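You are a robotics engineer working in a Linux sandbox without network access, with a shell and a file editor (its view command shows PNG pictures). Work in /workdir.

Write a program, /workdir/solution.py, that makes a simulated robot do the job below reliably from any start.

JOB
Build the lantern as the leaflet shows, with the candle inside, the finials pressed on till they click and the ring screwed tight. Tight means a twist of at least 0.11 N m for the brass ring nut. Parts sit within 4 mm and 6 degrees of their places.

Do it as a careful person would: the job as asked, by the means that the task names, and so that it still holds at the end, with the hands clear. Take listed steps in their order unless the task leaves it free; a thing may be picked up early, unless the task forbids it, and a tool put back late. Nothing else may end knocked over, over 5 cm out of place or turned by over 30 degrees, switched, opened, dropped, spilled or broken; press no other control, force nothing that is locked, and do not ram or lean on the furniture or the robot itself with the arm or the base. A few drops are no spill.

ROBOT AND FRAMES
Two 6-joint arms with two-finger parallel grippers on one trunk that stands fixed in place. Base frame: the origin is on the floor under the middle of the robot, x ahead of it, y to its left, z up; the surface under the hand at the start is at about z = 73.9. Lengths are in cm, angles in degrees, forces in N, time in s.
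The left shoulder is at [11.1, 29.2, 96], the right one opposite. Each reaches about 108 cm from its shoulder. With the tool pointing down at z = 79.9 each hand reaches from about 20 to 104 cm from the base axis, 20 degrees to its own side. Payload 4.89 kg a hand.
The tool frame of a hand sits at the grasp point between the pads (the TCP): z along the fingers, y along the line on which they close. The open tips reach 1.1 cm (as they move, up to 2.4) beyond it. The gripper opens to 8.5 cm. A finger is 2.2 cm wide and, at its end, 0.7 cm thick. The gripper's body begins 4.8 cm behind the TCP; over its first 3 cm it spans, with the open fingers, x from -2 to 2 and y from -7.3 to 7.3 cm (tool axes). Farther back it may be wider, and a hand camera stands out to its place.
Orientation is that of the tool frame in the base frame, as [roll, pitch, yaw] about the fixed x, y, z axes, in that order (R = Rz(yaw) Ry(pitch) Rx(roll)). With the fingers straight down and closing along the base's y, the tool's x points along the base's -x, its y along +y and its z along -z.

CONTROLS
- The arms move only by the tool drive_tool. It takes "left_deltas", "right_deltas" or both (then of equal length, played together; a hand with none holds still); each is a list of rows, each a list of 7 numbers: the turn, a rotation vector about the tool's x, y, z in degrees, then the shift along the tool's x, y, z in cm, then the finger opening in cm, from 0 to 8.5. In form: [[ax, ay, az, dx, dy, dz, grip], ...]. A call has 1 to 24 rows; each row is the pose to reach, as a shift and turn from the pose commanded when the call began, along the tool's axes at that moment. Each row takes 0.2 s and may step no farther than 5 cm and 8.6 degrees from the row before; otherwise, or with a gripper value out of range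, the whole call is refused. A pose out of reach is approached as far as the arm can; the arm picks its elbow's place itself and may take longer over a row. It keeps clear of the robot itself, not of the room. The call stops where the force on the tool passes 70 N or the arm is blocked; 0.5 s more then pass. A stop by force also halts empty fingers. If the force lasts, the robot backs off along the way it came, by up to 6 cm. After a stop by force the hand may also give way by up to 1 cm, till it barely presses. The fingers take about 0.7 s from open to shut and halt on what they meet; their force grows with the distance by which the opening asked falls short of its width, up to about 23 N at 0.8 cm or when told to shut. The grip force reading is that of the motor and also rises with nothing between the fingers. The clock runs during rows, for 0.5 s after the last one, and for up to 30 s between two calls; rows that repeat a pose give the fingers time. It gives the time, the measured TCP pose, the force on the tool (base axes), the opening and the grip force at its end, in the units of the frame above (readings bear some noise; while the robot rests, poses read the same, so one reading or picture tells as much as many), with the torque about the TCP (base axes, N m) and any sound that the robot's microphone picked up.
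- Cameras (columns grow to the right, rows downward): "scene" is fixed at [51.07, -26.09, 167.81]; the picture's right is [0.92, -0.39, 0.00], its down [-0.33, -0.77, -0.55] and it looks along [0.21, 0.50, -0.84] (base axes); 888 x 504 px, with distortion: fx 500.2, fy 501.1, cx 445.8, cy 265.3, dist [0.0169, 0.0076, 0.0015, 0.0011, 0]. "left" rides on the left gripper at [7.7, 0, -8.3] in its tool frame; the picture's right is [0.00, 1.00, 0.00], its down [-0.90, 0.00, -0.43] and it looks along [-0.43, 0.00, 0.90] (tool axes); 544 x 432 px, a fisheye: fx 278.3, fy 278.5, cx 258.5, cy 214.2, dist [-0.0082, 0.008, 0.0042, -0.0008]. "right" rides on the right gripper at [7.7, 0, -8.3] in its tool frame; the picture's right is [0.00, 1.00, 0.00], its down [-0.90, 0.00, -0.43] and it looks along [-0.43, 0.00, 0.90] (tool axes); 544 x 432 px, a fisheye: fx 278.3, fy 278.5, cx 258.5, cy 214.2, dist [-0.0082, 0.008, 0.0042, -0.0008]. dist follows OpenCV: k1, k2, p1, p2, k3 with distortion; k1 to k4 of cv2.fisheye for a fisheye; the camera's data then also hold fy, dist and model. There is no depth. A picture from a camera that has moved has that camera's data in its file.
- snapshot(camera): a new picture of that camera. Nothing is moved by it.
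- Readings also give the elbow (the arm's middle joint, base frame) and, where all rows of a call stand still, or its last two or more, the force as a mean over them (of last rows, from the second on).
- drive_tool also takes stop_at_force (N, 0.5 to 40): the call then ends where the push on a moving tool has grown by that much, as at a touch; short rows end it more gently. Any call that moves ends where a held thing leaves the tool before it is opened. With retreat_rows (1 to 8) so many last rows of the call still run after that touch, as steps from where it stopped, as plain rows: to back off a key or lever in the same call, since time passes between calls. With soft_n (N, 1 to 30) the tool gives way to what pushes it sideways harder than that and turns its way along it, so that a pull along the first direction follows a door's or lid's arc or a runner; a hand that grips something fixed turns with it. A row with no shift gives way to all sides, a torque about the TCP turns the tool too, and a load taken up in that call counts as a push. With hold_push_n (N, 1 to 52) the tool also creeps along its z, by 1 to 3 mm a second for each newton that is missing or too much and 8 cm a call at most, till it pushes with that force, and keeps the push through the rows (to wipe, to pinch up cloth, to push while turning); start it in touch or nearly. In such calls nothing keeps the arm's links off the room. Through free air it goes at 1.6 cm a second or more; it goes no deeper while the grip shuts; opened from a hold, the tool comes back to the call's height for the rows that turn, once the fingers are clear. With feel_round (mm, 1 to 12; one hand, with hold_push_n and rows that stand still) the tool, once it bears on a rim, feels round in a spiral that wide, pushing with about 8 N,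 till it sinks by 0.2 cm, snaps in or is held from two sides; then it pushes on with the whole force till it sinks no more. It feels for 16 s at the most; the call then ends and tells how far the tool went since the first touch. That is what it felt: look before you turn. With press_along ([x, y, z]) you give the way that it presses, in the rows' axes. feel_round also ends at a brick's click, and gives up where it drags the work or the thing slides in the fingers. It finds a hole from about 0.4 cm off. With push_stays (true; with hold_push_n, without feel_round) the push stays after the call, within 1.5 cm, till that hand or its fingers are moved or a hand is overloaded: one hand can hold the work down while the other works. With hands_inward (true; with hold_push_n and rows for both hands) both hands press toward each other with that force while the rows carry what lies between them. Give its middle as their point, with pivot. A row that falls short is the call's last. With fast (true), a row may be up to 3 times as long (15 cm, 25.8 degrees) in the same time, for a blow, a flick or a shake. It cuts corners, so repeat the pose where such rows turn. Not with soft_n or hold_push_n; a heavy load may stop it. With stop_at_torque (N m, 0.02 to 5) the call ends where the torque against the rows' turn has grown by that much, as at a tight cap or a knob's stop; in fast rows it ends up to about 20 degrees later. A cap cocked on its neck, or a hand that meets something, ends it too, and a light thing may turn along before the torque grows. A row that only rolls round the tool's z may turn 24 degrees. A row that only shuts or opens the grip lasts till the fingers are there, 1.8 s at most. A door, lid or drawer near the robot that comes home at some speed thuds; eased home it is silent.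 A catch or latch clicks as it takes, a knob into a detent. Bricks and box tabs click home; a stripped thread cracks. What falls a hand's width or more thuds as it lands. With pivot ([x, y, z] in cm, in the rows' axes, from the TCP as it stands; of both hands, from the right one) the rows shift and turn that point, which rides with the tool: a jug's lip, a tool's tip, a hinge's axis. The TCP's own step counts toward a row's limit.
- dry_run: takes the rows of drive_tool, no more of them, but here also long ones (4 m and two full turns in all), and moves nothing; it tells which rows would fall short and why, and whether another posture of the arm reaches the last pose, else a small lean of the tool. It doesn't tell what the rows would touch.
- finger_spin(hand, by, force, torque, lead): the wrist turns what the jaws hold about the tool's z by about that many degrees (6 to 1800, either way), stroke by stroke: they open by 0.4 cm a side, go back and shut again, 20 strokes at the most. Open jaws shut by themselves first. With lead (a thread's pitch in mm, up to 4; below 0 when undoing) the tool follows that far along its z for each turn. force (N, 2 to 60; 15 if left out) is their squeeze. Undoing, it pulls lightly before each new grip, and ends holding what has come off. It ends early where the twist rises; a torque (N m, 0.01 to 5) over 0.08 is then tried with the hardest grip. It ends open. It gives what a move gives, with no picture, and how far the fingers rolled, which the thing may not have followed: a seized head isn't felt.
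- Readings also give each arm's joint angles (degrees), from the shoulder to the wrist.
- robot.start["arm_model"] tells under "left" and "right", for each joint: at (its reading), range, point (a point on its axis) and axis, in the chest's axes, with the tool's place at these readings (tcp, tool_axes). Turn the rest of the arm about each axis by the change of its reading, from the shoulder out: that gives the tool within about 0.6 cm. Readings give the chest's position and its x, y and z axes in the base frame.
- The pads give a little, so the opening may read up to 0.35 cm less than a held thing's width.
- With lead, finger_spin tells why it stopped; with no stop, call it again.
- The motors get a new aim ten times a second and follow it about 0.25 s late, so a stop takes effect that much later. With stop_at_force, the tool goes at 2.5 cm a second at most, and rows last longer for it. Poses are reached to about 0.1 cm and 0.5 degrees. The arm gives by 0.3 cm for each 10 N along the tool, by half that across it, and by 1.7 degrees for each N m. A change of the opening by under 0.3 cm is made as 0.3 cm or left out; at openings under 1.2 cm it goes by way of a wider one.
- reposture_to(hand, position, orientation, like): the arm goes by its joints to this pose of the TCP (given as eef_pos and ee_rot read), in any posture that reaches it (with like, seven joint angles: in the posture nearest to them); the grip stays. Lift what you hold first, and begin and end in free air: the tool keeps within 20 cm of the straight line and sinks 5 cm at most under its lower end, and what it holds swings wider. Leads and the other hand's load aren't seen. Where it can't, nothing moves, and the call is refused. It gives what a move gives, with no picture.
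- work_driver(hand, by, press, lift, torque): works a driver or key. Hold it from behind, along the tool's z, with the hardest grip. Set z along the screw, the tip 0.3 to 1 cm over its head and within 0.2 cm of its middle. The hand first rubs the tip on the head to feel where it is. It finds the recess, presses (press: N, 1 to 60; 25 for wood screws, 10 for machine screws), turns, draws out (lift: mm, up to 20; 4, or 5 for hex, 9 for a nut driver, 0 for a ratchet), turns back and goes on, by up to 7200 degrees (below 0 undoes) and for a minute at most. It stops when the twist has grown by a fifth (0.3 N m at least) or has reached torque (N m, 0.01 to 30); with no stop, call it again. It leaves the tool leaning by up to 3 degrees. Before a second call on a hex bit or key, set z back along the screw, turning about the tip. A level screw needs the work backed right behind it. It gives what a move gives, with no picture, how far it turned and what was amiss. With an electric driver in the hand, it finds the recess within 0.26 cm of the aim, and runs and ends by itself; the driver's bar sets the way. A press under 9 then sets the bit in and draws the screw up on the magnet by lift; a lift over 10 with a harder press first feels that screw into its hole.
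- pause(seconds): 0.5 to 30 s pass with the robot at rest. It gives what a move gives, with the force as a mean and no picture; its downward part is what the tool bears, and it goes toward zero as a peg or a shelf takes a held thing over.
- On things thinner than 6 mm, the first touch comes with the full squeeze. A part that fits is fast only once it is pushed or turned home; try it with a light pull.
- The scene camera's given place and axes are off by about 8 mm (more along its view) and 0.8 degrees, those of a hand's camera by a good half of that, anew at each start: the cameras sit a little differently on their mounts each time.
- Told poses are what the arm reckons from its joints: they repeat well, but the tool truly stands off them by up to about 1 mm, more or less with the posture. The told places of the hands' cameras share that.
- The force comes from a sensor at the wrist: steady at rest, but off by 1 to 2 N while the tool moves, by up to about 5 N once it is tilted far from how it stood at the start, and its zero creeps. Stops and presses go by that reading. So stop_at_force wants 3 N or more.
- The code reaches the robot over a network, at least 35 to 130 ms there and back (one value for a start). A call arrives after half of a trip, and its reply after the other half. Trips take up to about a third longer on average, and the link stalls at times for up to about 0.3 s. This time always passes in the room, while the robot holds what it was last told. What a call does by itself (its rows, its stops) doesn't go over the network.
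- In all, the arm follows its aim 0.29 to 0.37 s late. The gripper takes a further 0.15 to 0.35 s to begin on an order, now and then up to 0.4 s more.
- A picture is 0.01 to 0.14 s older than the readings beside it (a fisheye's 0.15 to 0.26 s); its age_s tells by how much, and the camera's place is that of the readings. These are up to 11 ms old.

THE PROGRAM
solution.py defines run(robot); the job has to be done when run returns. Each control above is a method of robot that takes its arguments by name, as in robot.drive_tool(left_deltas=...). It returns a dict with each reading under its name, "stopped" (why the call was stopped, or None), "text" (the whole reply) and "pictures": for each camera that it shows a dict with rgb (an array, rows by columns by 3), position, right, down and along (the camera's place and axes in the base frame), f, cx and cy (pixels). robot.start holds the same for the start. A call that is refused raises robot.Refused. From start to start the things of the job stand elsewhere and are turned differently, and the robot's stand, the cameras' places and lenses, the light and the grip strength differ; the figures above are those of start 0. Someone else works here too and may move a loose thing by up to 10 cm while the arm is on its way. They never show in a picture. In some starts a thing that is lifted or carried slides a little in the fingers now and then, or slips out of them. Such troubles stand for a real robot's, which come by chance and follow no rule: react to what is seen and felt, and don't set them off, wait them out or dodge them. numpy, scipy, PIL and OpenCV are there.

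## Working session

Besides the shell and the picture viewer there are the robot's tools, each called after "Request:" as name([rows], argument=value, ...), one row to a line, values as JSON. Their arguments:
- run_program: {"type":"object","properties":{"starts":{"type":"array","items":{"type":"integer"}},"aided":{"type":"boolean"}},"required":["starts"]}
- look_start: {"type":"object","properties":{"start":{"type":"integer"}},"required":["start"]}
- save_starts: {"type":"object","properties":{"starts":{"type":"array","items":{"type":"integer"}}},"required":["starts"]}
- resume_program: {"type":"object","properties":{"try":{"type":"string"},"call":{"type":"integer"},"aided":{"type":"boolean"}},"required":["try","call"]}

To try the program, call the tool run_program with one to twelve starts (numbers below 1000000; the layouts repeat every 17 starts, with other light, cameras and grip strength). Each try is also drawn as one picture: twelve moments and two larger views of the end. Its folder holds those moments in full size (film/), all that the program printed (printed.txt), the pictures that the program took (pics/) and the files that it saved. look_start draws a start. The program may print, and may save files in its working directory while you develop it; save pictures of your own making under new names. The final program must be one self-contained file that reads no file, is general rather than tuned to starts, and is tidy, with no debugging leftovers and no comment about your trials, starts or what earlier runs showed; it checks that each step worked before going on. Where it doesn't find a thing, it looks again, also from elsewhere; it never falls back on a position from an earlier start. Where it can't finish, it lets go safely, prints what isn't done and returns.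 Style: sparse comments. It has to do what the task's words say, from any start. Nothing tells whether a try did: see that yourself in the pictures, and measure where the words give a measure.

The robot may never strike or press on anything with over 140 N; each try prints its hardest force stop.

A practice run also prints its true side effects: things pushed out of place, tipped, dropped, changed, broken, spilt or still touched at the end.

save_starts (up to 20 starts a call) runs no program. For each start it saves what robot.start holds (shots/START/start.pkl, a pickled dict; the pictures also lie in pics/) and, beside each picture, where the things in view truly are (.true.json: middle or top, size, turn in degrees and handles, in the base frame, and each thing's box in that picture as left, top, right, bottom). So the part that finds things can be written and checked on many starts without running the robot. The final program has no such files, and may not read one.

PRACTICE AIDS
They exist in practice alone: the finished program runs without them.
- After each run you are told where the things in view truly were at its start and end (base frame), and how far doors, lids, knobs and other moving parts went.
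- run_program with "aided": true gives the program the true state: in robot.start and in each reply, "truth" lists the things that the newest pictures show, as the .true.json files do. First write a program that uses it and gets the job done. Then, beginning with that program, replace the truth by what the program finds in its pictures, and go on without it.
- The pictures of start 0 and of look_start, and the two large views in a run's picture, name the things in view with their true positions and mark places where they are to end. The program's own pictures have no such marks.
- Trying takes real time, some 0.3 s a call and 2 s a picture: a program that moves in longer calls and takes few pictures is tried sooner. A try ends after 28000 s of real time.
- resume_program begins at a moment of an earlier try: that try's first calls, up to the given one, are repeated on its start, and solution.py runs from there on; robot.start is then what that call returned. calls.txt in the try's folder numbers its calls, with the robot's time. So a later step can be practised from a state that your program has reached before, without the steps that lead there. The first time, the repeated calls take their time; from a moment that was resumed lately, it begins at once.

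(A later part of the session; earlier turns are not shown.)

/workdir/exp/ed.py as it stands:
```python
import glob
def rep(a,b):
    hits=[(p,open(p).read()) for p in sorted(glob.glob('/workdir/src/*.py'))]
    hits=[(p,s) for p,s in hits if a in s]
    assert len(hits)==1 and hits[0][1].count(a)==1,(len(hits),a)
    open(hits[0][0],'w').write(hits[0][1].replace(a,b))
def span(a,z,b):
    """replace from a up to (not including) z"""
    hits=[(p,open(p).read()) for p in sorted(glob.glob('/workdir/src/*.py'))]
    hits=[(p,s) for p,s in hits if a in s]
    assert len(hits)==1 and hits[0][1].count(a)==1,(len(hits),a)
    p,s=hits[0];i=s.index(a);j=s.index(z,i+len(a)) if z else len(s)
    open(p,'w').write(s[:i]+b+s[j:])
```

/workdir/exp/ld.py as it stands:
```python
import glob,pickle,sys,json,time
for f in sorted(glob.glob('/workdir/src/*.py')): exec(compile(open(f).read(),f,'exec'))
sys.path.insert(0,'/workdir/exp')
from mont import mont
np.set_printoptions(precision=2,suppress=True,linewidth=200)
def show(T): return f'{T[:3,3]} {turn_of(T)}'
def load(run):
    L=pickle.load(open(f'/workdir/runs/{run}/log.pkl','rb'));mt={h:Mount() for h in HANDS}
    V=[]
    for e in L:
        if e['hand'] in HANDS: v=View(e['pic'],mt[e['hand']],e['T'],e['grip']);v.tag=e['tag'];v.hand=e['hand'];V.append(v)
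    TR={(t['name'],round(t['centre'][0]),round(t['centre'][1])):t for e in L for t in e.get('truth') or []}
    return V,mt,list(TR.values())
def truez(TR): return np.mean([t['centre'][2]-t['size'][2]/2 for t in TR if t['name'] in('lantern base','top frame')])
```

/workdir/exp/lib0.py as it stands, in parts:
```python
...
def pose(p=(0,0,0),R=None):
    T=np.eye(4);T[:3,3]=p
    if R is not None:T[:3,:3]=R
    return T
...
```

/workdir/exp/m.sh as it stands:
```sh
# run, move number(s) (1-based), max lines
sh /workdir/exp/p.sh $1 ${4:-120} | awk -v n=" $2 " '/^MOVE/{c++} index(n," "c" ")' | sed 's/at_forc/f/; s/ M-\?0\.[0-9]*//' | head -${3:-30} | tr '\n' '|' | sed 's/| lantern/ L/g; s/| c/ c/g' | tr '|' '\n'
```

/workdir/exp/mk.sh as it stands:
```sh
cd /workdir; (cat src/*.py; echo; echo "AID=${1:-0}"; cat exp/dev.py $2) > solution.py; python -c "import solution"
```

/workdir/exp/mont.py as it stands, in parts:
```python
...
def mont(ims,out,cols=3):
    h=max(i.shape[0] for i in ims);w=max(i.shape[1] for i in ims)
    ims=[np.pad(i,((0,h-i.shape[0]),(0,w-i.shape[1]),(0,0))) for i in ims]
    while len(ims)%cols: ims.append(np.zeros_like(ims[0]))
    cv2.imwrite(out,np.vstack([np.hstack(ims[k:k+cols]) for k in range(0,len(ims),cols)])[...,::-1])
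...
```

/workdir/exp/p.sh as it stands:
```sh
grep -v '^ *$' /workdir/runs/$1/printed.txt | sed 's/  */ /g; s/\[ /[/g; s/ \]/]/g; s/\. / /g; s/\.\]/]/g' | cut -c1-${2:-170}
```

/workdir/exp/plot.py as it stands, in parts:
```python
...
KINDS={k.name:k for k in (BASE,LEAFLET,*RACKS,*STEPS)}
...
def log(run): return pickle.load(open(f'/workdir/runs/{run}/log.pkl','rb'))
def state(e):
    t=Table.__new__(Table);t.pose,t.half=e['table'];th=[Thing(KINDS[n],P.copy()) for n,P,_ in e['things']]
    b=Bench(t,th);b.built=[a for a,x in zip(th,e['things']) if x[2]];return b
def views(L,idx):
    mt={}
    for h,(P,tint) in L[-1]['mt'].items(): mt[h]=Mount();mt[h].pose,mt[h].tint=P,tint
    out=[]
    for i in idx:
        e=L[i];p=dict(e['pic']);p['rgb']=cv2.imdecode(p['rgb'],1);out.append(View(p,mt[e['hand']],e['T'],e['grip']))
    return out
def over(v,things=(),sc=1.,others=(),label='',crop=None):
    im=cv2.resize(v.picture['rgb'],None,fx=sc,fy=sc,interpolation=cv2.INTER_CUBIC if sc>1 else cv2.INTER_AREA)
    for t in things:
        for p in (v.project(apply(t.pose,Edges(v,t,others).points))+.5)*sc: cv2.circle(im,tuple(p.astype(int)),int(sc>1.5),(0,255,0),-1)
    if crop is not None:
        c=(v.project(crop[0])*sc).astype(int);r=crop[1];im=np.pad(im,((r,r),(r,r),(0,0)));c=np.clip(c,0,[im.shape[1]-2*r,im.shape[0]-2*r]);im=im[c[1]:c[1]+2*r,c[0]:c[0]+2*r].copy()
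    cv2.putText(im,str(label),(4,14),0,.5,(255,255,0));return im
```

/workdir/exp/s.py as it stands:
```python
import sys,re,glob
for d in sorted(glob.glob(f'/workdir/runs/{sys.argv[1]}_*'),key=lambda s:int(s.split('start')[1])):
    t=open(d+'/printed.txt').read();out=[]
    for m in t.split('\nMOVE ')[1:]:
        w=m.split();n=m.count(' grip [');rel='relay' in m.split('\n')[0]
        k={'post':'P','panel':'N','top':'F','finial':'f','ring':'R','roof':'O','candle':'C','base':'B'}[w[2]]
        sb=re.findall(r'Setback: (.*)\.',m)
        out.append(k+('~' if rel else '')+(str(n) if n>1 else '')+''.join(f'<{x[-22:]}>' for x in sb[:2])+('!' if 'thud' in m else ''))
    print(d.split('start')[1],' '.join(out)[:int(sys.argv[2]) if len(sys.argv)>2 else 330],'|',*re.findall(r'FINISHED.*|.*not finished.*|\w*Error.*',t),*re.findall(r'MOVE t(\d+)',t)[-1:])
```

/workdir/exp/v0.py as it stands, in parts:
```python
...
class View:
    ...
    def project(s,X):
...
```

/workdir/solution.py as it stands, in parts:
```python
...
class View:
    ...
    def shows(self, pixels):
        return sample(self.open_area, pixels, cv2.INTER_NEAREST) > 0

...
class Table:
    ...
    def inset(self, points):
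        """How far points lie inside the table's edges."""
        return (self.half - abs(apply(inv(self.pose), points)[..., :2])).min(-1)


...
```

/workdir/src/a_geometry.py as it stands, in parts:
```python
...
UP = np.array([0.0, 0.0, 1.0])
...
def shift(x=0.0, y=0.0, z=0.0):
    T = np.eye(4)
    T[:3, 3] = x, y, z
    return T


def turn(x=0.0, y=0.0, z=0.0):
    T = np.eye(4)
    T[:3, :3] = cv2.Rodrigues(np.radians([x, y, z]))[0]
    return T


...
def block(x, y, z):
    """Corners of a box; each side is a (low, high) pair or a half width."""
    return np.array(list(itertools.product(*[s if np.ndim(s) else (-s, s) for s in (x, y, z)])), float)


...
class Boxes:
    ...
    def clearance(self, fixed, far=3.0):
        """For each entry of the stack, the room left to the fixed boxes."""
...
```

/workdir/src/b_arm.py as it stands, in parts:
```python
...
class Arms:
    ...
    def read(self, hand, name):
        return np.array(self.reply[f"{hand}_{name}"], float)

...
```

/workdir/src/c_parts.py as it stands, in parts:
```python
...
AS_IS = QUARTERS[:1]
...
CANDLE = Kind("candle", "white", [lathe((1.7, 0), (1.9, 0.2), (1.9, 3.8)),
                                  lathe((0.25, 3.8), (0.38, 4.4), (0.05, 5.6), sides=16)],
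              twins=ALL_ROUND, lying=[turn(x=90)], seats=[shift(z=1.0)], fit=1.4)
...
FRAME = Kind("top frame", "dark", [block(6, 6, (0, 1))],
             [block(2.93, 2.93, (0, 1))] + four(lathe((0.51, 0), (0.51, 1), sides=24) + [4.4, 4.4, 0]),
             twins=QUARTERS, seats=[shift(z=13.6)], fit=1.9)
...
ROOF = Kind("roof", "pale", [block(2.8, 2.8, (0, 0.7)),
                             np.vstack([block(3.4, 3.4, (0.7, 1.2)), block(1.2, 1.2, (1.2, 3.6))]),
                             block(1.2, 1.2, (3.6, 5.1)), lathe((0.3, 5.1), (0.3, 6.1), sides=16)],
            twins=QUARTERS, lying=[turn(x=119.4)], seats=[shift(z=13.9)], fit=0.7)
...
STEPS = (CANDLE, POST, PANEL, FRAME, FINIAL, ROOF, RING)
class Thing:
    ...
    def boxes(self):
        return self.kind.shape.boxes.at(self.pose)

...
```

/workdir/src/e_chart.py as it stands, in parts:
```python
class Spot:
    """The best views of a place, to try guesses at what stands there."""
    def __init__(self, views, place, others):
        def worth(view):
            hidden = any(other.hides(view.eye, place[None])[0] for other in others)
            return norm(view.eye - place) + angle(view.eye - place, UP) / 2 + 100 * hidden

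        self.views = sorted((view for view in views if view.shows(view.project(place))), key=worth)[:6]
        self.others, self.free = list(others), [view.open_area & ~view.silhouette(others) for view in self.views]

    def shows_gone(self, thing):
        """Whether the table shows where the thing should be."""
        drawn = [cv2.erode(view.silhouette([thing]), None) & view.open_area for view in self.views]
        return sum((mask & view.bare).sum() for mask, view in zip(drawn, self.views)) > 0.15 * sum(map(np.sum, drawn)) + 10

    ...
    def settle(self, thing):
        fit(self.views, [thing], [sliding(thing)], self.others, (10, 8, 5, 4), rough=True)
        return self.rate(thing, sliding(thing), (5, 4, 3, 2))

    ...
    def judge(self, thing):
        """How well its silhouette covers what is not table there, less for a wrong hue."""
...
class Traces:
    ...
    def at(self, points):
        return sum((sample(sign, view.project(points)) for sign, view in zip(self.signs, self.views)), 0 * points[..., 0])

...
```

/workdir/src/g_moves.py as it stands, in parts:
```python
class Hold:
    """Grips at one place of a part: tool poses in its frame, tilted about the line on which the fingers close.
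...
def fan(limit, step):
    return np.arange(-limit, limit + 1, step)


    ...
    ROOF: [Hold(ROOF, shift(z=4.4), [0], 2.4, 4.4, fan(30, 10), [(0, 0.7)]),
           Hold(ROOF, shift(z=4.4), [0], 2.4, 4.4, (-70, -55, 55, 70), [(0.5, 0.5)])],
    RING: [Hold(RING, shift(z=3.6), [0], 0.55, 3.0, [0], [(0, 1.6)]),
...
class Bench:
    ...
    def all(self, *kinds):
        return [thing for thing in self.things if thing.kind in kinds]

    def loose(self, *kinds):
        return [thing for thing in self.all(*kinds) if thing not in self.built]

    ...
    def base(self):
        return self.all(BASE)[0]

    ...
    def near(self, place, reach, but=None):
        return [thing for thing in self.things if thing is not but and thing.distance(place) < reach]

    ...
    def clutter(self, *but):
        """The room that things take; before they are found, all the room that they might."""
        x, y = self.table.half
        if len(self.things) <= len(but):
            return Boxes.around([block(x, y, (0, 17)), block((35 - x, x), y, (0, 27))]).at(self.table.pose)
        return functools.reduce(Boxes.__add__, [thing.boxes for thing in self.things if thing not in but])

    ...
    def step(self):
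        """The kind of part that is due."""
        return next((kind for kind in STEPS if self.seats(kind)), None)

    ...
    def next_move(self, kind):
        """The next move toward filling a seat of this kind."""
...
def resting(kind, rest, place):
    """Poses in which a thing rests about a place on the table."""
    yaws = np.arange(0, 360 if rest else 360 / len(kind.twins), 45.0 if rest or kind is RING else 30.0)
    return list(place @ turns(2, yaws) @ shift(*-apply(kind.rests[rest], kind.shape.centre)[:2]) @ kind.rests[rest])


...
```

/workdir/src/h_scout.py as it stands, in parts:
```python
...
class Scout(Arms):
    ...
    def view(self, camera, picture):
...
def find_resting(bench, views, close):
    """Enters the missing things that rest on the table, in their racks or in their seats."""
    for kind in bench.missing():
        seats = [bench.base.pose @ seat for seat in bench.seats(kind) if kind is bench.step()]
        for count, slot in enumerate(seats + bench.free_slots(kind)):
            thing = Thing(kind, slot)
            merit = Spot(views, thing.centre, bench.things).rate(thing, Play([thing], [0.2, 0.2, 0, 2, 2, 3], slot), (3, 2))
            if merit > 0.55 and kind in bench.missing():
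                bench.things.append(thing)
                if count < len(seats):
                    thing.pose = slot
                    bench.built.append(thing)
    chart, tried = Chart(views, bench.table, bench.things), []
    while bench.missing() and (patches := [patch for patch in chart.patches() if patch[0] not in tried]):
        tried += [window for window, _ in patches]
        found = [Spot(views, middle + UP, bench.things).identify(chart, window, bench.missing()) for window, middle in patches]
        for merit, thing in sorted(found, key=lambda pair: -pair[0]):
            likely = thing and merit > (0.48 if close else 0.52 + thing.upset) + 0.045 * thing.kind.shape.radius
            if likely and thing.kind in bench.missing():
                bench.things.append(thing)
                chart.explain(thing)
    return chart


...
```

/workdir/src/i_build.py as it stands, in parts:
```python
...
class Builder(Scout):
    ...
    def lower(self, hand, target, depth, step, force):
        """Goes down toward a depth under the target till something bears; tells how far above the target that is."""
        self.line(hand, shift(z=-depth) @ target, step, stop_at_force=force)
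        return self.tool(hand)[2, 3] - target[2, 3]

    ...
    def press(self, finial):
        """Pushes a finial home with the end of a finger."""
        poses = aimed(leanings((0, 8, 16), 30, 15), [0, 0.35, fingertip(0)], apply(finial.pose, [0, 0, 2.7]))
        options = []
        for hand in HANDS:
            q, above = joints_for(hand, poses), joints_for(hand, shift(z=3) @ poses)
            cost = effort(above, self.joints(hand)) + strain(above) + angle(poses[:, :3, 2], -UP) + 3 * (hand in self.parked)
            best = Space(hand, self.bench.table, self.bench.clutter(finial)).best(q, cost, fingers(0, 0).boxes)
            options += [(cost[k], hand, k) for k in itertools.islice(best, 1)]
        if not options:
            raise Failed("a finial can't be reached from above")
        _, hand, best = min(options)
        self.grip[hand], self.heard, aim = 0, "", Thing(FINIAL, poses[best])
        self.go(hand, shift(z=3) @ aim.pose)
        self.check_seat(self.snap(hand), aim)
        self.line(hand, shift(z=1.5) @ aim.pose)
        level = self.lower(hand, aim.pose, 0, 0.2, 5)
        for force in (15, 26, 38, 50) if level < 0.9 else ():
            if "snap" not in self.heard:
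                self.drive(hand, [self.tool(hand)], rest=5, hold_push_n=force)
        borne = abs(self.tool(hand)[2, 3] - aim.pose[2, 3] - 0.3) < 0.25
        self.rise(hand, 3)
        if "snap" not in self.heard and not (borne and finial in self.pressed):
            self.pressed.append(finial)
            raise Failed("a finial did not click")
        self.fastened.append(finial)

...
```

```bash
cd /workdir && python - <<'E'
exec(open('/workdir/exp/ed.py').read())
rep("self.lower(hand, aim.pose, 0, 0.2, 5)","self.lower(hand, aim.pose, 0.4, 0.2, 5)")
rep("if level < 0.9 else","if level < 0.75 else")
rep("- aim.pose[2, 3] - 0.3) < 0.25","- aim.pose[2, 3] + 0.15) < 0.25")
E
sh exp/mk.sh 0
```

```text
(no output)
```

Request:
run_program(starts=[1,2,3,4,5,7])

```text
start 1: the program ran to its end; ended at 1786 s after 897 calls; force stops 0; side effects: none; picture: runs/030_start1/film.png
truly, at the start (base frame, cm): lantern base middle [77.6, -45.3, 75.1], turned -127.0 degrees; grooved post middle [99.1, -17.7, 81.6], turned -127.0 degrees; lantern panel middle [68.7, -53.7, 80.0], turned -36.0 degrees; grooved post middle [95.8, -22.2, 81.6], turned 53.0 degrees; lantern panel middle [66.0, -57.5, 80.0], turned -36.0 degrees; grooved post middle [92.4, -26.7, 81.6], turned -37.0 degrees; lantern panel middle [63.3, -61.2, 80.0], turned -36.0 degrees; grooved post middle [89.0, -31.1, 81.6], turned 143.0 degrees; lantern panel middle [60.6, -64.9, 80.0], turned -36.0 degrees; battery candle middle [99.3, -2.0, 76.7], turned 102.0 degrees; top frame middle [50.1, -49.0, 74.4], turned -53.0 degrees; lantern roof middle [42.9, -69.8, 76.9], turned 164.0 degrees; pointed finial middle [66.8, -39.5, 74.7], turned -133.0 degrees; pointed finial middle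 [88.5, -15.5, 74.7], turned 135.0 degrees; pointed finial middle [82.0, -27.1, 74.7], turned 96.0 degrees; pointed finial middle [92.3, -37.5, 74.7], turned -128.0 degrees
truly, at the end (base frame, cm): lantern base middle [64.4, -84.9, 75.1], turned 74.0 degrees; grooved post middle [58.9, -87.9, 82.2], turned -16.0 degrees; lantern panel middle [65.7, -80.6, 81.8], turned 163.0 degrees; grooved post middle [61.4, -79.4, 82.2], turned -106.0 degrees; lantern panel middle [63.2, -89.1, 81.8], turned 164.0 degrees; grooved post middle [67.3, -90.3, 82.2], turned 73.0 degrees; lantern panel middle [60.1, -83.6, 81.8], turned -106.0 degrees; grooved post middle [69.8, -81.9, 82.2], turned 163.0 degrees; lantern panel middle [68.6, -86.0, 81.8], turned 73.0 degrees; battery candle middle [64.4, -84.9, 77.7], turned -27.0 degrees; top frame middle [50.1, -49.0, 74.4], turned -53.0 degrees; lantern roof middle [42.9, -69.8, 76.9], turned 164.0 degrees; pointed finial middle [66.8, -39.5, 74.7], turned -133.0 degrees; pointed finial middle [88.5, -15.5, 74.7], turned 135.0 degrees; pointed finial middle [82.0, -27.1, 74.7], turned 96.0 degrees; pointed finial middle [92.4, -37.6, 74.7], turned -110.0 degrees

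start 2: the program ran to its end; ended at 999 s after 463 calls; force stops 0; side effects: none; picture: runs/030_start2/film.png
truly, at the start (base frame, cm): lantern base middle [79.9, -3.1, 76.2], turned 14.0 degrees; grooved post middle [82.4, 32.4, 82.7], turned -72.0 degrees; lantern panel middle [86.5, -29.4, 81.1], turned -26.0 degrees; grooved post middle [84.2, 27.1, 82.7], turned 108.0 degrees; lantern panel middle [84.5, -33.6, 81.1], turned -26.0 degrees; grooved post middle [85.9, 21.8, 82.7], turned 18.0 degrees; lantern panel middle [82.5, -37.7, 81.1], turned -26.0 degrees; grooved post middle [87.7, 16.5, 82.7], turned -162.0 degrees; lantern panel middle [80.5, -41.9, 81.1], turned -26.0 degrees; battery candle middle [59.0, -18.5, 77.8], turned 170.0 degrees; top frame middle [68.5, -25.1, 75.5], turned 168.0 degrees; lantern roof middle [61.6, -39.9, 78.0], turned 104.0 degrees; pointed finial middle [72.3, 11.5, 75.8], turned -97.0 degrees; pointed finial middle [60.6, -2.1, 75.8], turned 112.0 degrees; pointed finial middle [100.1, 34.9, 75.8], turned 148.0 degrees; pointed finial middle [90.8, 7.9, 75.8], turned -3.0 degrees
truly, at the end (base frame, cm): lantern base middle [79.9, -3.0, 76.2], turned 14.0 degrees; grooved post middle [85.2, -6.3, 83.3], turned 103.0 degrees; lantern panel middle [84.2, -2.0, 82.9], turned 103.0 degrees; grooved post middle [74.6, 0.2, 83.3], turned -75.0 degrees; lantern panel middle [78.9, 1.3, 82.9], turned 13.0 degrees; grooved post middle [76.6, -8.3, 83.3], turned 13.0 degrees; lantern panel middle [81.0, -7.3, 82.9], turned 13.0 degrees; grooved post middle [83.2, 2.3, 83.3], turned -166.0 degrees; lantern panel middle [75.6, -4.1, 82.9], turned 103.0 degrees; battery candle middle [79.9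, -3.0, 78.8], turned 132.0 degrees; top frame middle [79.9, -3.0, 89.1], turned -78.0 degrees; lantern roof middle [79.9, -3.0, 91.8], turned -168.0 degrees; pointed finial middle [76.6, -8.3, 90.9], turned -154.0 degrees; pointed finial middle [85.2, -6.3, 90.9], turned -126.0 degrees; pointed finial middle [74.6, 0.2, 90.9], turned 149.0 degrees; pointed finial middle [83.2, 2.3, 90.9], turned 118.0 degrees

start 3: the program ran to its end; ended at 980 s after 436 calls; force stops 0; side effects: none; picture: runs/030_start3/film.png
truly, at the start (base frame, cm): lantern base middle [88.0, 6.3, 74.9], turned 83.0 degrees; grooved post middle [89.2, 48.1, 81.4], turned -97.0 degrees; lantern panel middle [92.1, -12.5, 79.8], turned -3.0 degrees; grooved post middle [88.5, 42.6, 81.4], turned 83.0 degrees; lantern panel middle [91.9, -17.1, 79.8], turned -3.0 degrees; grooved post middle [87.9, 37.0, 81.4], turned -7.0 degrees; lantern panel middle [91.7, -21.7, 79.8], turned -3.0 degrees; grooved post middle [87.2, 31.5, 81.4], turned 173.0 degrees; lantern panel middle [91.5, -26.3, 79.8], turned -3.0 degrees; battery candle middle [74.0, 19.6, 76.5], turned 51.0 degrees; top frame middle [74.8, -14.6, 74.2], turned -158.0 degrees; lantern roof middle [75.6, -36.0, 76.8], turned -92.0 degrees; pointed finial middle [78.9, 35.7, 74.5], turned -48.0 degrees; pointed finial middle [74.3, 39.0, 74.5], turned -111.0 degrees; pointed finial middle [97.4, 49.7, 74.5], turned 89.0 degrees; pointed finial middle [84.8, 23.0, 74.5], turned 137.0 degrees
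truly, at the end (base frame, cm): lantern base middle [70.4, 13.1, 74.9], turned -179.0 degrees; grooved post middle [66.0, 17.5, 82.0], turned -89.0 degrees; lantern panel middle [66.1, 13.1, 81.6], turned 90.0 degrees; grooved post middle [75.0, 8.8, 82.0], turned 91.0 degrees; lantern panel middle [70.4, 17.6, 81.6], turned 0.0 degrees; lantern panel middle [70.6, 8.7, 81.6], turned 0.0 degrees; grooved post middle [66.1, 8.7, 82.0], turned 1.0 degrees; lantern panel middle [74.9, 13.2, 81.6], turned 91.0 degrees; battery candle middle [70.5, 13.2, 77.5], turned -38.0 degrees; top frame middle [70.5, 13.1, 87.8], turned 90.0 degrees; lantern roof middle [70.5, 13.1, 90.6], turned -90.0 degrees; pointed finial middle [74.8, 17.6, 89.7], turned 49.0 degrees; pointed finial middle [66.1, 8.7, 89.7], turned -153.0 degrees; pointed finial middle [66.0, 17.5, 89.7], turned 174.0 degrees; pointed finial middle [75.0, 8.8, 89.7], turned 53.0 degrees; brass ring nut middle [70.5, 13.1, 94.9], turned 93.0 degrees

start 4: the program ran to its end; ended at 1008 s after 434 calls; force stops 0; side effects: none; picture: runs/030_start4/film.png
truly, at the start (base frame, cm): lantern base middle [80.1, 9.6, 74.5], turned -135.0 degrees; grooved post middle [90.0, 41.6, 81.0], turned -101.0 degrees; lantern panel middle [86.1, -12.6, 79.4], turned -1.0 degrees; grooved post middle [89.0, 36.1, 81.0], turned 79.0 degrees; lantern panel middle [86.1, -17.2, 79.4], turned -1.0 degrees; grooved post middle [87.9, 30.6, 81.0], turned -11.0 degrees; lantern panel middle [86.0, -21.8, 79.4], turned -1.0 degrees; grooved post middle [86.9, 25.1, 81.0], turned 169.0 degrees; lantern panel middle [86.0, -26.4, 79.4], turned -1.0 degrees; battery candle middle [98.8, 33.7, 76.1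], turned 133.0 degrees; top frame middle [71.3, -8.8, 73.8], turned 176.0 degrees; lantern roof middle [69.1, -28.4, 76.3], turned 71.0 degrees; pointed finial middle [74.0, 50.4, 74.1], turned 119.0 degrees; pointed finial middle [67.2, 54.3, 74.1], turned -82.0 degrees; pointed finial middle [77.4, 39.4, 74.1], turned 39.0 degrees; pointed finial middle [72.2, 26.8, 74.1], turned 137.0 degrees
truly, at the end (base frame, cm): lantern base middle [69.5, 9.5, 74.5], turned -4.0 degrees; grooved post middle [74.3, 13.6, 81.6], turned 176.0 degrees; lantern panel middle [69.9, 13.9, 81.2], turned -5.0 degrees; grooved post middle [64.8, 5.4, 81.6], turned -5.0 degrees; lantern panel middle [74.0, 9.2, 81.2], turned -95.0 degrees; grooved post middle [73.7, 4.8, 81.6], turned 86.0 degrees; lantern panel middle [69.3, 5.1, 81.2], turned -4.0 degrees; grooved post middle [65.5, 14.2, 81.6], turned -92.0 degrees; lantern panel middle [65.1, 9.8, 81.2], turned 86.0 degrees; battery candle middle [69.5, 9.5, 77.1], turned -16.0 degrees; top frame middle [69.5, 9.4, 87.4], turned -4.0 degrees; lantern roof middle [69.5, 9.4, 90.1], turned 86.0 degrees; pointed finial middle [64.8, 5.4, 89.2], turned -117.0 degrees; pointed finial middle [74.3, 13.6, 89.2], turned 64.0 degrees; pointed finial middle [65.5, 14.2, 89.2], turned 77.0 degrees; pointed finial middle [73.7, 4.8, 89.2], turned -146.0 degrees

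start 5: the program ran to its end; ended at 1113 s after 510 calls; force stops 0; side effects: none; picture: runs/030_start5/film.png
truly, at the start (base frame, cm): lantern base middle [90.3, 11.9, 76.1], turned -91.0 degrees; grooved post middle [94.6, 47.5, 82.6], turned -107.0 degrees; lantern panel middle [93.4, -11.4, 81.0], turned 6.0 degrees; grooved post middle [93.0, 42.2, 82.6], turned 73.0 degrees; lantern panel middle [93.8, -16.0, 81.0], turned 6.0 degrees; grooved post middle [91.4, 36.8, 82.6], turned -17.0 degrees; lantern panel middle [94.3, -20.5, 81.0], turned 6.0 degrees; grooved post middle [89.8, 31.4, 82.6], turned 163.0 degrees; lantern panel middle [94.7, -25.1, 81.0], turned 6.0 degrees; battery candle middle [86.3, 0.0, 77.7], turned 166.0 degrees; top frame middle [72.5, 2.2, 75.4], turned 21.0 degrees; lantern roof middle [80.6, -21.6, 77.9], turned 13.0 degrees; pointed finial middle [72.2, 14.9, 75.7], turned 148.0 degrees; pointed finial middle [75.3, 44.1, 75.7], turned 22.0 degrees; pointed finial middle [83.6, 40.7, 75.7], turned 25.0 degrees; pointed finial middle [81.5, 22.6, 75.7], turned 137.0 degrees
truly, at the end (base frame, cm): lantern base middle [74.7, -16.1, 76.1], turned 179.0 degrees; grooved post middle [79.2, -11.8, 83.2], turned 179.0 degrees; lantern panel middle [70.2, -16.2, 82.8], turned -91.0 degrees; grooved post middle [70.3, -11.7, 83.2], turned -91.0 degrees; lantern panel middle [74.7, -20.6, 82.8], turned -1.0 degrees; grooved post middle [70.2, -20.5, 83.2], turned -1.0 degrees; lantern panel middle [74.7, -11.7, 82.8], turned -1.0 degrees; grooved post middle [79.1, -20.6, 83.2], turned 89.0 degrees; lantern panel middle [79.2, -16.2, 82.8], turned -91.0 degrees; battery candle middle [74.7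, -16.1, 78.7], turned -90.0 degrees; top frame middle [74.7, -16.2, 89.0], turned 90.0 degrees; lantern roof middle [74.7, -16.2, 91.7], turned 1.0 degrees; pointed finial middle [79.2, -11.8, 90.9], turned 159.0 degrees; pointed finial middle [70.3, -11.7, 90.9], turned -180.0 degrees; pointed finial middle [70.2, -20.5, 90.9], turned -84.0 degrees; pointed finial middle [79.1, -20.6, 90.9], turned -158.0 degrees

start 7: the program ran to its end; ended at 1398 s after 654 calls; force stops 0; side effects: none; picture: runs/030_start7/film.png
truly, at the start (base frame, cm): lantern base middle [87.7, 10.1, 74.8], turned -82.0 degrees; grooved post middle [90.5, 42.7, 81.3], turned -91.0 degrees; lantern panel middle [87.2, -14.3, 79.7], turned -15.0 degrees; grooved post middle [90.4, 37.1, 81.3], turned 89.0 degrees; lantern panel middle [86.0, -18.7, 79.7], turned -15.0 degrees; grooved post middle [90.3, 31.5, 81.3], turned -1.0 degrees; lantern panel middle [84.8, -23.2, 79.7], turned -15.0 degrees; grooved post middle [90.1, 25.9, 81.3], turned 179.0 degrees; lantern panel middle [83.7, -27.6, 79.7], turned -15.0 degrees; battery candle middle [74.0, 18.7, 76.4], turned -162.0 degrees; top frame middle [69.0, -12.9, 74.1], turned -24.0 degrees; lantern roof middle [73.4, -28.9, 76.6], turned 160.0 degrees; pointed finial middle [89.7, 52.0, 74.4], turned 117.0 degrees; pointed finial middle [105.6, 32.6, 74.4], turned -29.0 degrees; pointed finial middle [83.0, 32.1, 74.4], turned 130.0 degrees; pointed finial middle [67.3, 8.2, 74.4], turned 77.0 degrees
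truly, at the end (base frame, cm): lantern base middle [77.3, 0.2, 74.8], turned 157.0 degrees; grooved post middle [79.6, -5.6, 81.9], turned 67.0 degrees; lantern panel middle [75.6, -3.9, 81.5], turned 157.0 degrees; grooved post middle [83.0, 2.5, 81.9], turned 157.0 degrees; lantern panel middle [73.2, 1.9, 81.5], turned 67.0 degrees; grooved post middle [71.5, -2.1, 81.9], turned -24.0 degrees; lantern panel middle [81.3, -1.5, 81.5], turned 67.0 degrees; grooved post middle [74.9, 6.0, 81.9], turned -114.0 degrees; lantern panel middle [79.0, 4.2, 81.5], turned -23.0 degrees; battery candle middle [77.3, 0.3, 77.4], turned -169.0 degrees; top frame middle [77.2, 0.2, 87.7], turned -113.0 degrees; lantern roof middle [74.2, -21.4, 75.6], turned 154.0 degrees; pointed finial middle [71.5, -2.1, 89.6], turned 153.0 degrees; pointed finial middle [74.9, 6.0, 89.6], turned -119.0 degrees; pointed finial middle [83.0, 2.5, 89.6], turned 134.0 degrees; pointed finial middle [79.6, -5.6, 89.6], turned -169.0 degrees
```

```bash
cd /workdir; python exp/s.py 030; sed -n '/MOVE.*roof/,$p' runs/030_start7/printed.txt | cut -c1-130 | head -30
```

```text
1 B~ C P P P P N N N N F<me is not where it was> F<me is not where it was> F<me is not where it was> F<me is not where it was> F<me is not where it was> F<me is not where it was> F<me is not where it was> F<me is not where it was><e brought to its place> F<me is not where it was><e brought to its place> F<me is not where it was><e | FINISHED ['1 x top frame to place', '4 x finial to place', '1 x roof to place', '1 x ring nut to place'] 1785.6 1668
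2 C P P P P N N N N F f f~ f4 f~ f f~ f2 O<ped out of the fingers> O R~ R | FINISHED [] 998.7 779
3 C~ B~ C P P P P N N N N F f f f f~ f O R~ R | FINISHED [] 979.8 753
4 B~ C P P P P N N N N F f f f f~ f O R~ R~ R | FINISHED [] 1008.1 763
5 O~ B~ C P P P3 P N N4 N N F f f f8 f~ f O R~ R | FINISHED [] 1113.2 891
7 B~ C P P P P N N N N F<ped out of the fingers> F f f~ f f f~ f f~ f~ f O<ped out of the fingers><e brought to its place> | FINISHED ['1 x roof to place', '1 x ring nut to place'] 1398.0 836
MOVE t836.5 c362 roof right cost 3.9 lean 0/0 [ 73. -29.  77.]->[77.  0. 87.] 
  #80  rate roof [ 73.4 -28.8  76.6] [-0. -0.  1.] 0.79
  place [-0.04 -0.01  0.  ] 0.3 [0.72]
Setback: a part slipped out of the fingers.
  ident roof [ 74.3 -21.4  75.6] -0.5 0.89
  ident roof [ 74.3 -21.4  75.6] -0.5 0.91
SEARCHED 891.8 90 missing []
Setback: no roof is found that can be brought to its place.
  ident roof [ 74.3 -21.4  75.6] -0.5 0.89
  ident ring nut [82.1 38.2 74.3] -0.2 0.8
  ident roof [ 74.3 -21.4  75.6] -0.5 0.91
SEARCHED 950.1 103 missing []
Setback: no roof is found that can be brought to its place.
  ident roof [ 74.3 -21.4  75.6] -0.5 0.89
  ident ring nut [82.2 38.2 74.3] -0.2 0.81
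  ident roof [ 74.3 -21.4  75.6] -0.5 0.91
SEARCHED 1005.5 116 missing []
Setback: no roof is found that can be brought to its place.
  ident roof [ 74.3 -21.4  75.6] -0.5 0.89
  ident ring nut [82.2 38.1 74.3] -0.2 0.8
  ident roof [ 74.3 -21.4  75.6] -0.5 0.9
SEARCHED 1061.2 129 missing []
Setback: no roof is found that can be brought to its place.
  ident roof [ 74.3 -21.4  75.6] -0.5 0.88
  ident ring nut [82.2 38.1 74.3] -0.2 0.82
  ident roof [ 74.3 -21.4  75.6] -0.5 0.91
SEARCHED 1116.7 142 missing []
Setback: no roof is found that can be brought to its place.
  ident roof [ 74.3 -21.4  75.6] -0.5 0.89
  ident ring nut [82.2 38.1 74.3] -0.2 0.81
```

```bash
cd /workdir && sh exp/m.sh 030_start1 "11 18" 16; python - <<'E'
import re
t=open('/workdir/runs/030_start1/printed.txt').read()
print(re.findall(r'top frame right.*\n  #(\d+)',t))
E
i=$(grep -A1 "MOVE.*top frame" runs/030_start1/printed.txt | grep -o "#[0-9]*" | head -1 | tr -d '#'); cat > exp/t26.py <<'E'
exec(open('/workdir/exp/plot.py').read())
ims=[]
for item in sys.argv[1].split():
    run,idx=item.split(':');L=log(run);idx=[int(x) for x in idx.split(',')]
    for i,v in zip(idx,views(L,idx)):
        b=state(L[i]);ims.append(over(v,b.near(v.eye-15*UP,15),float(sys.argv[2]),b.things,i))
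        v.picture['rgb']=v.picture['rgb']*(1-v.bare[...,None])+v.bare[...,None]*np.uint8([0,0,255]);ims.append(over(v,[],float(sys.argv[2]),b.things,i))
mont(ims,'v/a.png',2)
E
python exp/t26.py 030_start1:$i 0.8
```

```text
MOVE t467.3 c210 top frame right cost 7.1 lean 24/24 [50 -49 74]->[64 -85 87] 
 #57Setback: the top frame is not where it was.
 ident top frame [50.2 -48.9 74.3] 1.0 0.85
 ident top frame [50.1 -48.8 74.3] 1.0 0.85
 rate top frame [50.1 -49 74.3] [-0 -0.01 1] 0.92
 rate top frame [50.1 -49 74.3] [0 0.01 -1] 0.92
 rate top frame [50.1 -49 74.3] [-0 -0.01 1] 0.92
 rate top frame [50.1 -49 74.3] [0 0.01 -1] 0.91
 rate top frame [50 -49 74.7] [-0.08 -0.07 0.99] 0.7
 rate top frame [50.1 -48.6 75.1] [0.21 -0.21 -0.95] 0.48
SEARCHED 502.8 67 missing []
MOVE t738.3 c357 top frame right cost 7.2 lean 24/24 [50 -49 74]->[64 -85 87] 
 #127Setback: the top frame is not where it was.
 ident top frame [50.2 -48.9 74.3] 1.0 0.86
 ident top frame [50.1 -48.8 74.3] 1.0 0.85
 rate top frame [50.1 -49 74.3] [0 0.01 -1] 0.91
['57', '67', '77', '87', '97', '107', '117', '127', '155', '183', '211', '221', '231', '277', '305', '315', '361']
```

View /workdir/v/a.png

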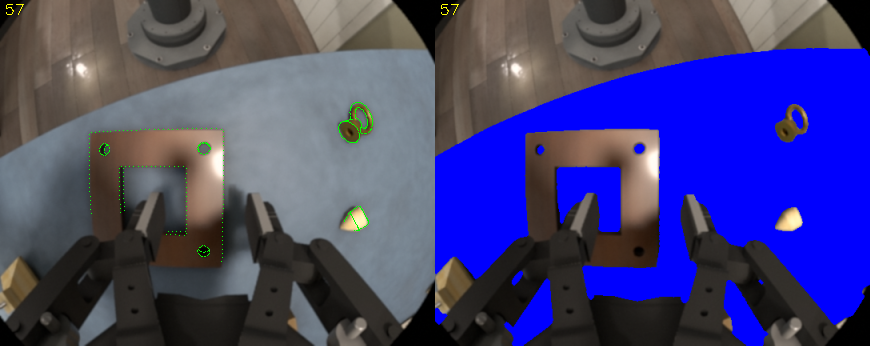

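```bash
cd /workdir && cat > exp/t21.py <<'E'
exec(open('/workdir/exp/plot.py').read())
for run,i in (('030_start1',57),):
    L=log(run);v,=views(L,[i])
    b=state(L[i]);p,=b.all(FRAME)
    sp=Spot([v],p.centre,b.near(p.centre,15,p));print(len(sp.views),sp.shows_gone(p),sp.judge(p),p.centre)
    print(sp.settle(p),p.centre)
E
python exp/t21.py
```

```text
0 False -0.3640720662234904 [ 50.11 -48.96  74.34]
-0.10922161986704712 [ 50.11 -48.96  74.34]
```

```bash
cd /workdir && python - <<'E'
exec(open('/workdir/exp/ed.py').read())
rep("for view in views if view.shows(view.project(place))), key=worth)[:6]","for view in views if view.shows(view.project(place + block(1.5, 1.5, 0))).any()),\n                            key=worth)[:6]")
rep("+ 0.045 * thing.kind.shape.radius","+ 0.045 * min(thing.kind.shape.radius, 6)")
rep('''           Hold(ROOF, shift(z=4.4), [0], 2.4, 4.4, (-70, -55, 55, 70), [(0.5, 0.5)])],''',
'''           Hold(ROOF, shift(z=4.4), [0], 2.4, 4.4, fan(96, 8), [(0.4, 0.7), (0.5, 0.35)], 1),
           *[Hold(ROOF, shift(x, 0, 0.95), [0], 6.8, 8.5, fan(150, 15), [(0, 0.8), (0.5, 0.6)], 1, False) for x in (-1, 1)]],''')
E
cat > exp/t27.py <<'E'
# can an upset part be brought to its seat?  states from a finished run
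exec(open('/workdir/exp/plot.py').read())
import multiprocessing as mp
def job(a):
    run,name,seed=a;kind=KINDS[name];rng=np.random.default_rng(seed)
    L=LOGS[run];e=[e for e in L if e['tag']=='pick' and state(e).step() is kind]
    b=state(e[-1] if kind is CANDLE else e[rng.integers(len(e))]);p=b.loose(kind)[0];p0=p.centre
    for _ in range(500):
        c=p0+(b.base.centre-p0)*rng.random()+rng.normal(0,6,3)
        k=rng.integers(1,len(kind.rests)) if len(kind.rests)>1 else 0
        p.pose=resting(kind,k,shift(*c[:2],b.table.height)@turn(z=rng.uniform(0,360)))[0]
        if b.table.inset(p.centre)>4 and p.boxes.at(AS_IS).clearance(b.clutter(p))[0]>0.05: break
    room=p.boxes.at(AS_IS).clearance(b.clutter(p),9.)[0];out=[];P=p.pose
    for o in b.loose(kind)[1:]: o.kind=FAKE[kind]
    try:
        for _ in range(6):
            m=b.next_move(kind);out.append(round(m.cost));p.pose=m.goal
            if m.seats: break
    except Failed: out.append(f'X room{room:.1f} s{seed}')
    return out
import copy
FAKE={k:copy.copy(k) for k in STEPS}
LOGS={r:log(r) for r in ('030_start2','030_start3','030_start4','030_start5')}
with mp.Pool(8) as P:
    for name in sys.argv[1].split(','):
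        t0=time.time();R=P.map(job,[(r,name,s*4+i) for s in range(int(sys.argv[2])) for i,r in enumerate(LOGS)])
        print(name,round(time.time()-t0),' '.join(f'{r[0]}/{len(r)}' if type(r[-1]) is int else str(r[-1]) for r in R),flush=True)
E
nproc; python exp/t27.py "roof,candle,post,panel,top frame,finial,ring nut" 6
```

```text
2
roof 5 12/1 15/2 11/1 11/1 16/2 11/1 11/1 16/2 16/2 12/1 11/1 12/1 11/1 26/1 11/1 16/2 11/1 11/1 12/1 12/1 13/1 15/2 11/1 16/2
candle 4 8/1 11/1 7/1 7/1 14/2 7/1 X room4.7 s6 7/1 7/1 7/1 28/2 X room5.0 s11 7/1 10/1 X room0.4 s14 7/1 19/2 7/1 38/2 X room4.1 s19 14/2 7/1 8/1 7/1
post 7 X room0.4 s0 13/1 17/2 10/2 X room0.3 s4 27/2 7/1 11/2 X room5.1 s8 10/2 X room0.6 s10 6/1 10/1 X room0.7 s13 10/2 10/2 X room0.9 s16 6/1 X room0.6 s18 10/2 10/2 10/2 21/3 X room0.2 s23
panel 15 22/3 15/2 31/3 25/3 15/2 15/2 15/2 X room1.3 s7 21/3 15/2 21/3 X room4.5 s11 14/2 31/4 15/2 23/3 15/2 24/3 24/3 23/3 16/2 15/2 15/2 39/4
top frame 1 5/1 5/1 5/1 5/1 5/1 5/1 5/1 5/1 5/1 5/1 5/1 5/1 5/1 5/1 5/1 5/1 5/1 5/1 5/1 5/1 5/1 5/1 5/1 5/1
finial 14 7/1 12/1 9/1 8/1 15/2 9/1 7/1 8/1 13/2 7/1 7/1 8/1 7/1 9/1 13/1 7/1 10/1 7/1 13/2 8/1 12/2 13/1 8/1 15/2
ring nut 8 10/2 10/2 10/2 10/2 10/2 10/2 27/3 14/3 10/2 17/3 10/2 11/2 10/2 17/3 10/2 14/3 10/2 10/2 14/3 14/3 10/2 14/3 10/2 10/2
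```

```bash
cd /workdir && sh exp/m.sh 030_start2 "13" 24; sh exp/m.sh 030_start5 "6 9 15" 66
```

```text
MOVE t470.5 c218 finial left cost 8.1 lean 41/72 [64 -22 76]->[83 2 90] 
 #51 rate finial [63.8 -22.2 75.9] [-0.73 -0.56 -0.4] 0.92
 rate finial [64.7 -21.5 76.3] [-0 -0 1] 0.6
 rate finial [63.8 -22.2 75.9] [-0.73 -0.56 -0.4] 0.92
 rate finial [64.9 -22.1 75.9] [0.82 -0.41 -0.4] 0.46
 rate finial [64.9 -21.3 75.9] [0.71 0.58 -0.4] 0.45
 rate finial [64.8 -21.2 75.9] [0.54 0.74 -0.4] 0.49
 rate finial [63.8 -22.2 75.9] [-0.73 -0.56 -0.4] 0.91
 rate finial [63.8 -22.2 75.9] [-0.73 -0.56 -0.4] 0.93
 rate finial [64 -22.1 76] [-0.78 -0.62 -0] 0.69
 rate finial [64.9 -21.7 76] [0.62 -0.78 -0] 0.54
 rate finial [65.1 -21.4 76] [0.84 0.54 -0] 0.56
 rate finial [65 -21.3 76] [0.78 0.63 0] 0.56
 rate finial [64.4 -21.2 76] [-0.69 0.72 -0] 0.52
 rate finial [63.9 -22.1 76] [-0.84 -0.55 -0] 0.66
 rate finial [64 -22.1 76] [-0.78 -0.62 -0] 0.69
 place [-0.09 -0.07 -0] 0.1 [0.62]
 #52 grip [-0.04 0.05 0.21][-2.2 -1.3 0.6] [0.89] L [-0.05 -0.01 0.02] 0.2 0.84 0.84 c229 f4 STOP d[-0.01 0.03 0.83] z92.15 F[-0 -1 4] w2.07 
 felt [0.05 -0.07 -0.13] c231 f4 STOP d[-0.01 0.04 0.36] z91.91 F[-0 -0 3] w2.07 
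 #53 grip [0.05 0.02 -0.12][-1 1.2 0.4] [0.85] L [-0.03 -0 0] 0.0 0.78 0.78
MOVE t275.8 c117 post left cost 3.5 lean 0/0 [93 42 83]->[70 -12 76] 
 #33 place [-0 0.04 0.01] 0.3 [0.82]
 #34 grip [-0.02 0.03 -0.19][-0.2 -0.3 0] [0.32] L [0.05 -0.08 0.06] 0.1 0.85 0.7 c129 f4 STOP d[0.13 -0.05 3.45] z90.75 F[0 -1 1] w2.19 
 #35 grip [0.01 0.01 1.18][0.5 0.7 -0] [0.46] L [-0.01 0.03 0.04] 0.0 0.89 0.68 c133 f4 STOP d[-0.01 -0.02 2.23] z90.76 F[0 -0 0] w2.19 
 #36 grip [0.12 -0.04 0.48][0.2 1.8 -0] [0.75] L [-0.05 0.04 0.02] 0.0 0.94 0.74 c137 f4 STOP d[-0.03 0.03 0.46] z89.50 F[0 0 -0] w2.19 
 #37 seated True [0.8] [-0.05 -0.06 0] 0.2
MOVE t381.4 c169 panel right cost 4.4 lean 8/8 [94 -21 81]->[75 -12 77] 
 #44 place [0.03 -0.07 0.01] 0.4 [0.88]
 #45 grip [0.03 0.02 -0.07][0.4 -0.3 0] [0.72] L [-0.06 0.07 -0.02] 0.5 0.88 0.73 c180 f4 STOP d[-0.03 -0.01 1.96] z89.33 F[-0 -0 1] w0.59  c181 f7 STOP d[-0.02 -0.01 1.95] z89.32 F[0 -0 1] w0.59  c182 f12 STOP d[-0.03 0.02 1.94] z89.31 F[-0 -1 2] w0.59 
 #46 grip [-0.02 -0.01 0][0.2 0.2 -0.1] [0.81] L [0.04 -0.03 -0.04] 0.1 0.83 0.5 c187 f4 STOP d[0.05 0.01 1.99] z89.32 F[0 -1 2] w0.59  c188 f7 STOP d[0.03 0.01 1.99] z89.32 F[0 -1 2] w0.59  c189 f12 STOP d[0.02 -0.01 1.98] z89.31 F[0 -1 2] w0.59 
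 #47 grip [0.03 0 0.21][-0 -0.4 0] [0.82] L [0.02 0.02 0] 0.1 0.86 0.53 c193 f4 STOP d[0.46 -0.04 3.02] z100.56 F[0 -1 0] w0.59 
 #48 grip [0.17 0.01 0.81][-0.5 -0.5 0.2] [0.92] L [-0.1 0.03 0.05] 0.3 0.93 0.65 c198 f4 STOP d[-0.01 -0.03 0.86] z89.28 F[1 -0 1] w0.59  c199 f7 STOP d[0 0.05 0.87] z89.29 F[0 -1 1] w0.59  c200 f12 STOP d[0.03 -0 0.86] z89.28 F[-0 -1 2] w0.59 
 #49 seated True [0.92] [0.06 -0 -0] 0.4
MOVE t637.8 c294 finial left cost 11.6 lean 42/72 [75 44 76]->[70 -12 90] 
 #67 rate finial [75.4 44 75.8] [0.92 -0.01 -0.4] 0.82
 rate finial [75.2 44 76.2] [-0 0 1] 0.56
 rate finial [74.8 43.5 75.8] [-0.12 -0.91 -0.4] 0.56
 rate finial [75.4 44 75.8] [0.92 -0.01 -0.4] 0.82
 rate finial [75.4 44 75.8] [0.92 -0.01 -0.4] 0.82
 rate finial [75.4 44 75.8] [0.92 -0 -0.4] 0.82
 rate finial [74.8 44.6 75.8] [-0.13 0.91 -0.4] 0.61
 rate finial [74.7 44.2 75.8] [-0.77 0.49 -0.4] 0.5
 rate finial [74.2 44 75.8] [-0.92 -0.03 -0.4] 0.54
 rate finial [74.8 43.9 75.8] [-0.78 -0.48 -0.4] 0.54
 rate finial [75 43.9 75.9] [-0.78 -0.63 -0] 0.6
 rate finial [75.3 44 75.9] [1 -0.01 0] 0.8
 rate finial [75.3 44 75.9] [1 -0.01 0] 0.8
 rate finial [75.3 44 75.9] [1 -0.01 0] 0.8
 rate finial [74.8 44.5 75.9] [-0.19 0.98 0] 0.59
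 rate finial [75 44.2 75.9] [-0.76 0.66 -0] 0.63
 rate finial [74.9 43.9 75.9] [-0.79 -0.61 0] 0.59
 rate finial [75 43.9 75.9] [-0.78 -0.63 0] 0.58
 place [-0.01 -0.02 0] 2.5 [0.49]
 #68 grip [-0.23 0 0.23][0.3 4.1 -0.8] [0.65] L [0.01 0.02 -0.04] 0.2 0.9 0.8 c306 f4 STOP d[-0.06 -0.05 0.85] z91.80 F[-4 1 -3] w2.07 
 felt [-0.3 0 -0.15] c308 f4 STOP d[0.02 0.03 0.63] z91.82 F[-4 1 -3] w2.07 
 #69 grip [0.01 0.01 -0.09][0.2 -1.3 -0.9] [0.65] L [0 0.01 0.01] 0.1 0.86 0.82 c312 f4 STOP d[-0.02 0.02 0.92] z92.07 F[-4 0 -3] w2.07 
 felt [-0.39 0 -0.23] c314 f4 STOP d[0.01 -0.03 0.42] z91.87 F[-3 1 -3] w2.07 
 #70 grip [-0.19 0 0.07][0.1 -1 -0.9] [0.64] L [0.01 -0.01 0.03] 0.1 0.88 0.87 c318 f4 STOP d[-0.02 -0.03 0.63] z91.91 F[-3 0 -3] w2.07 
```

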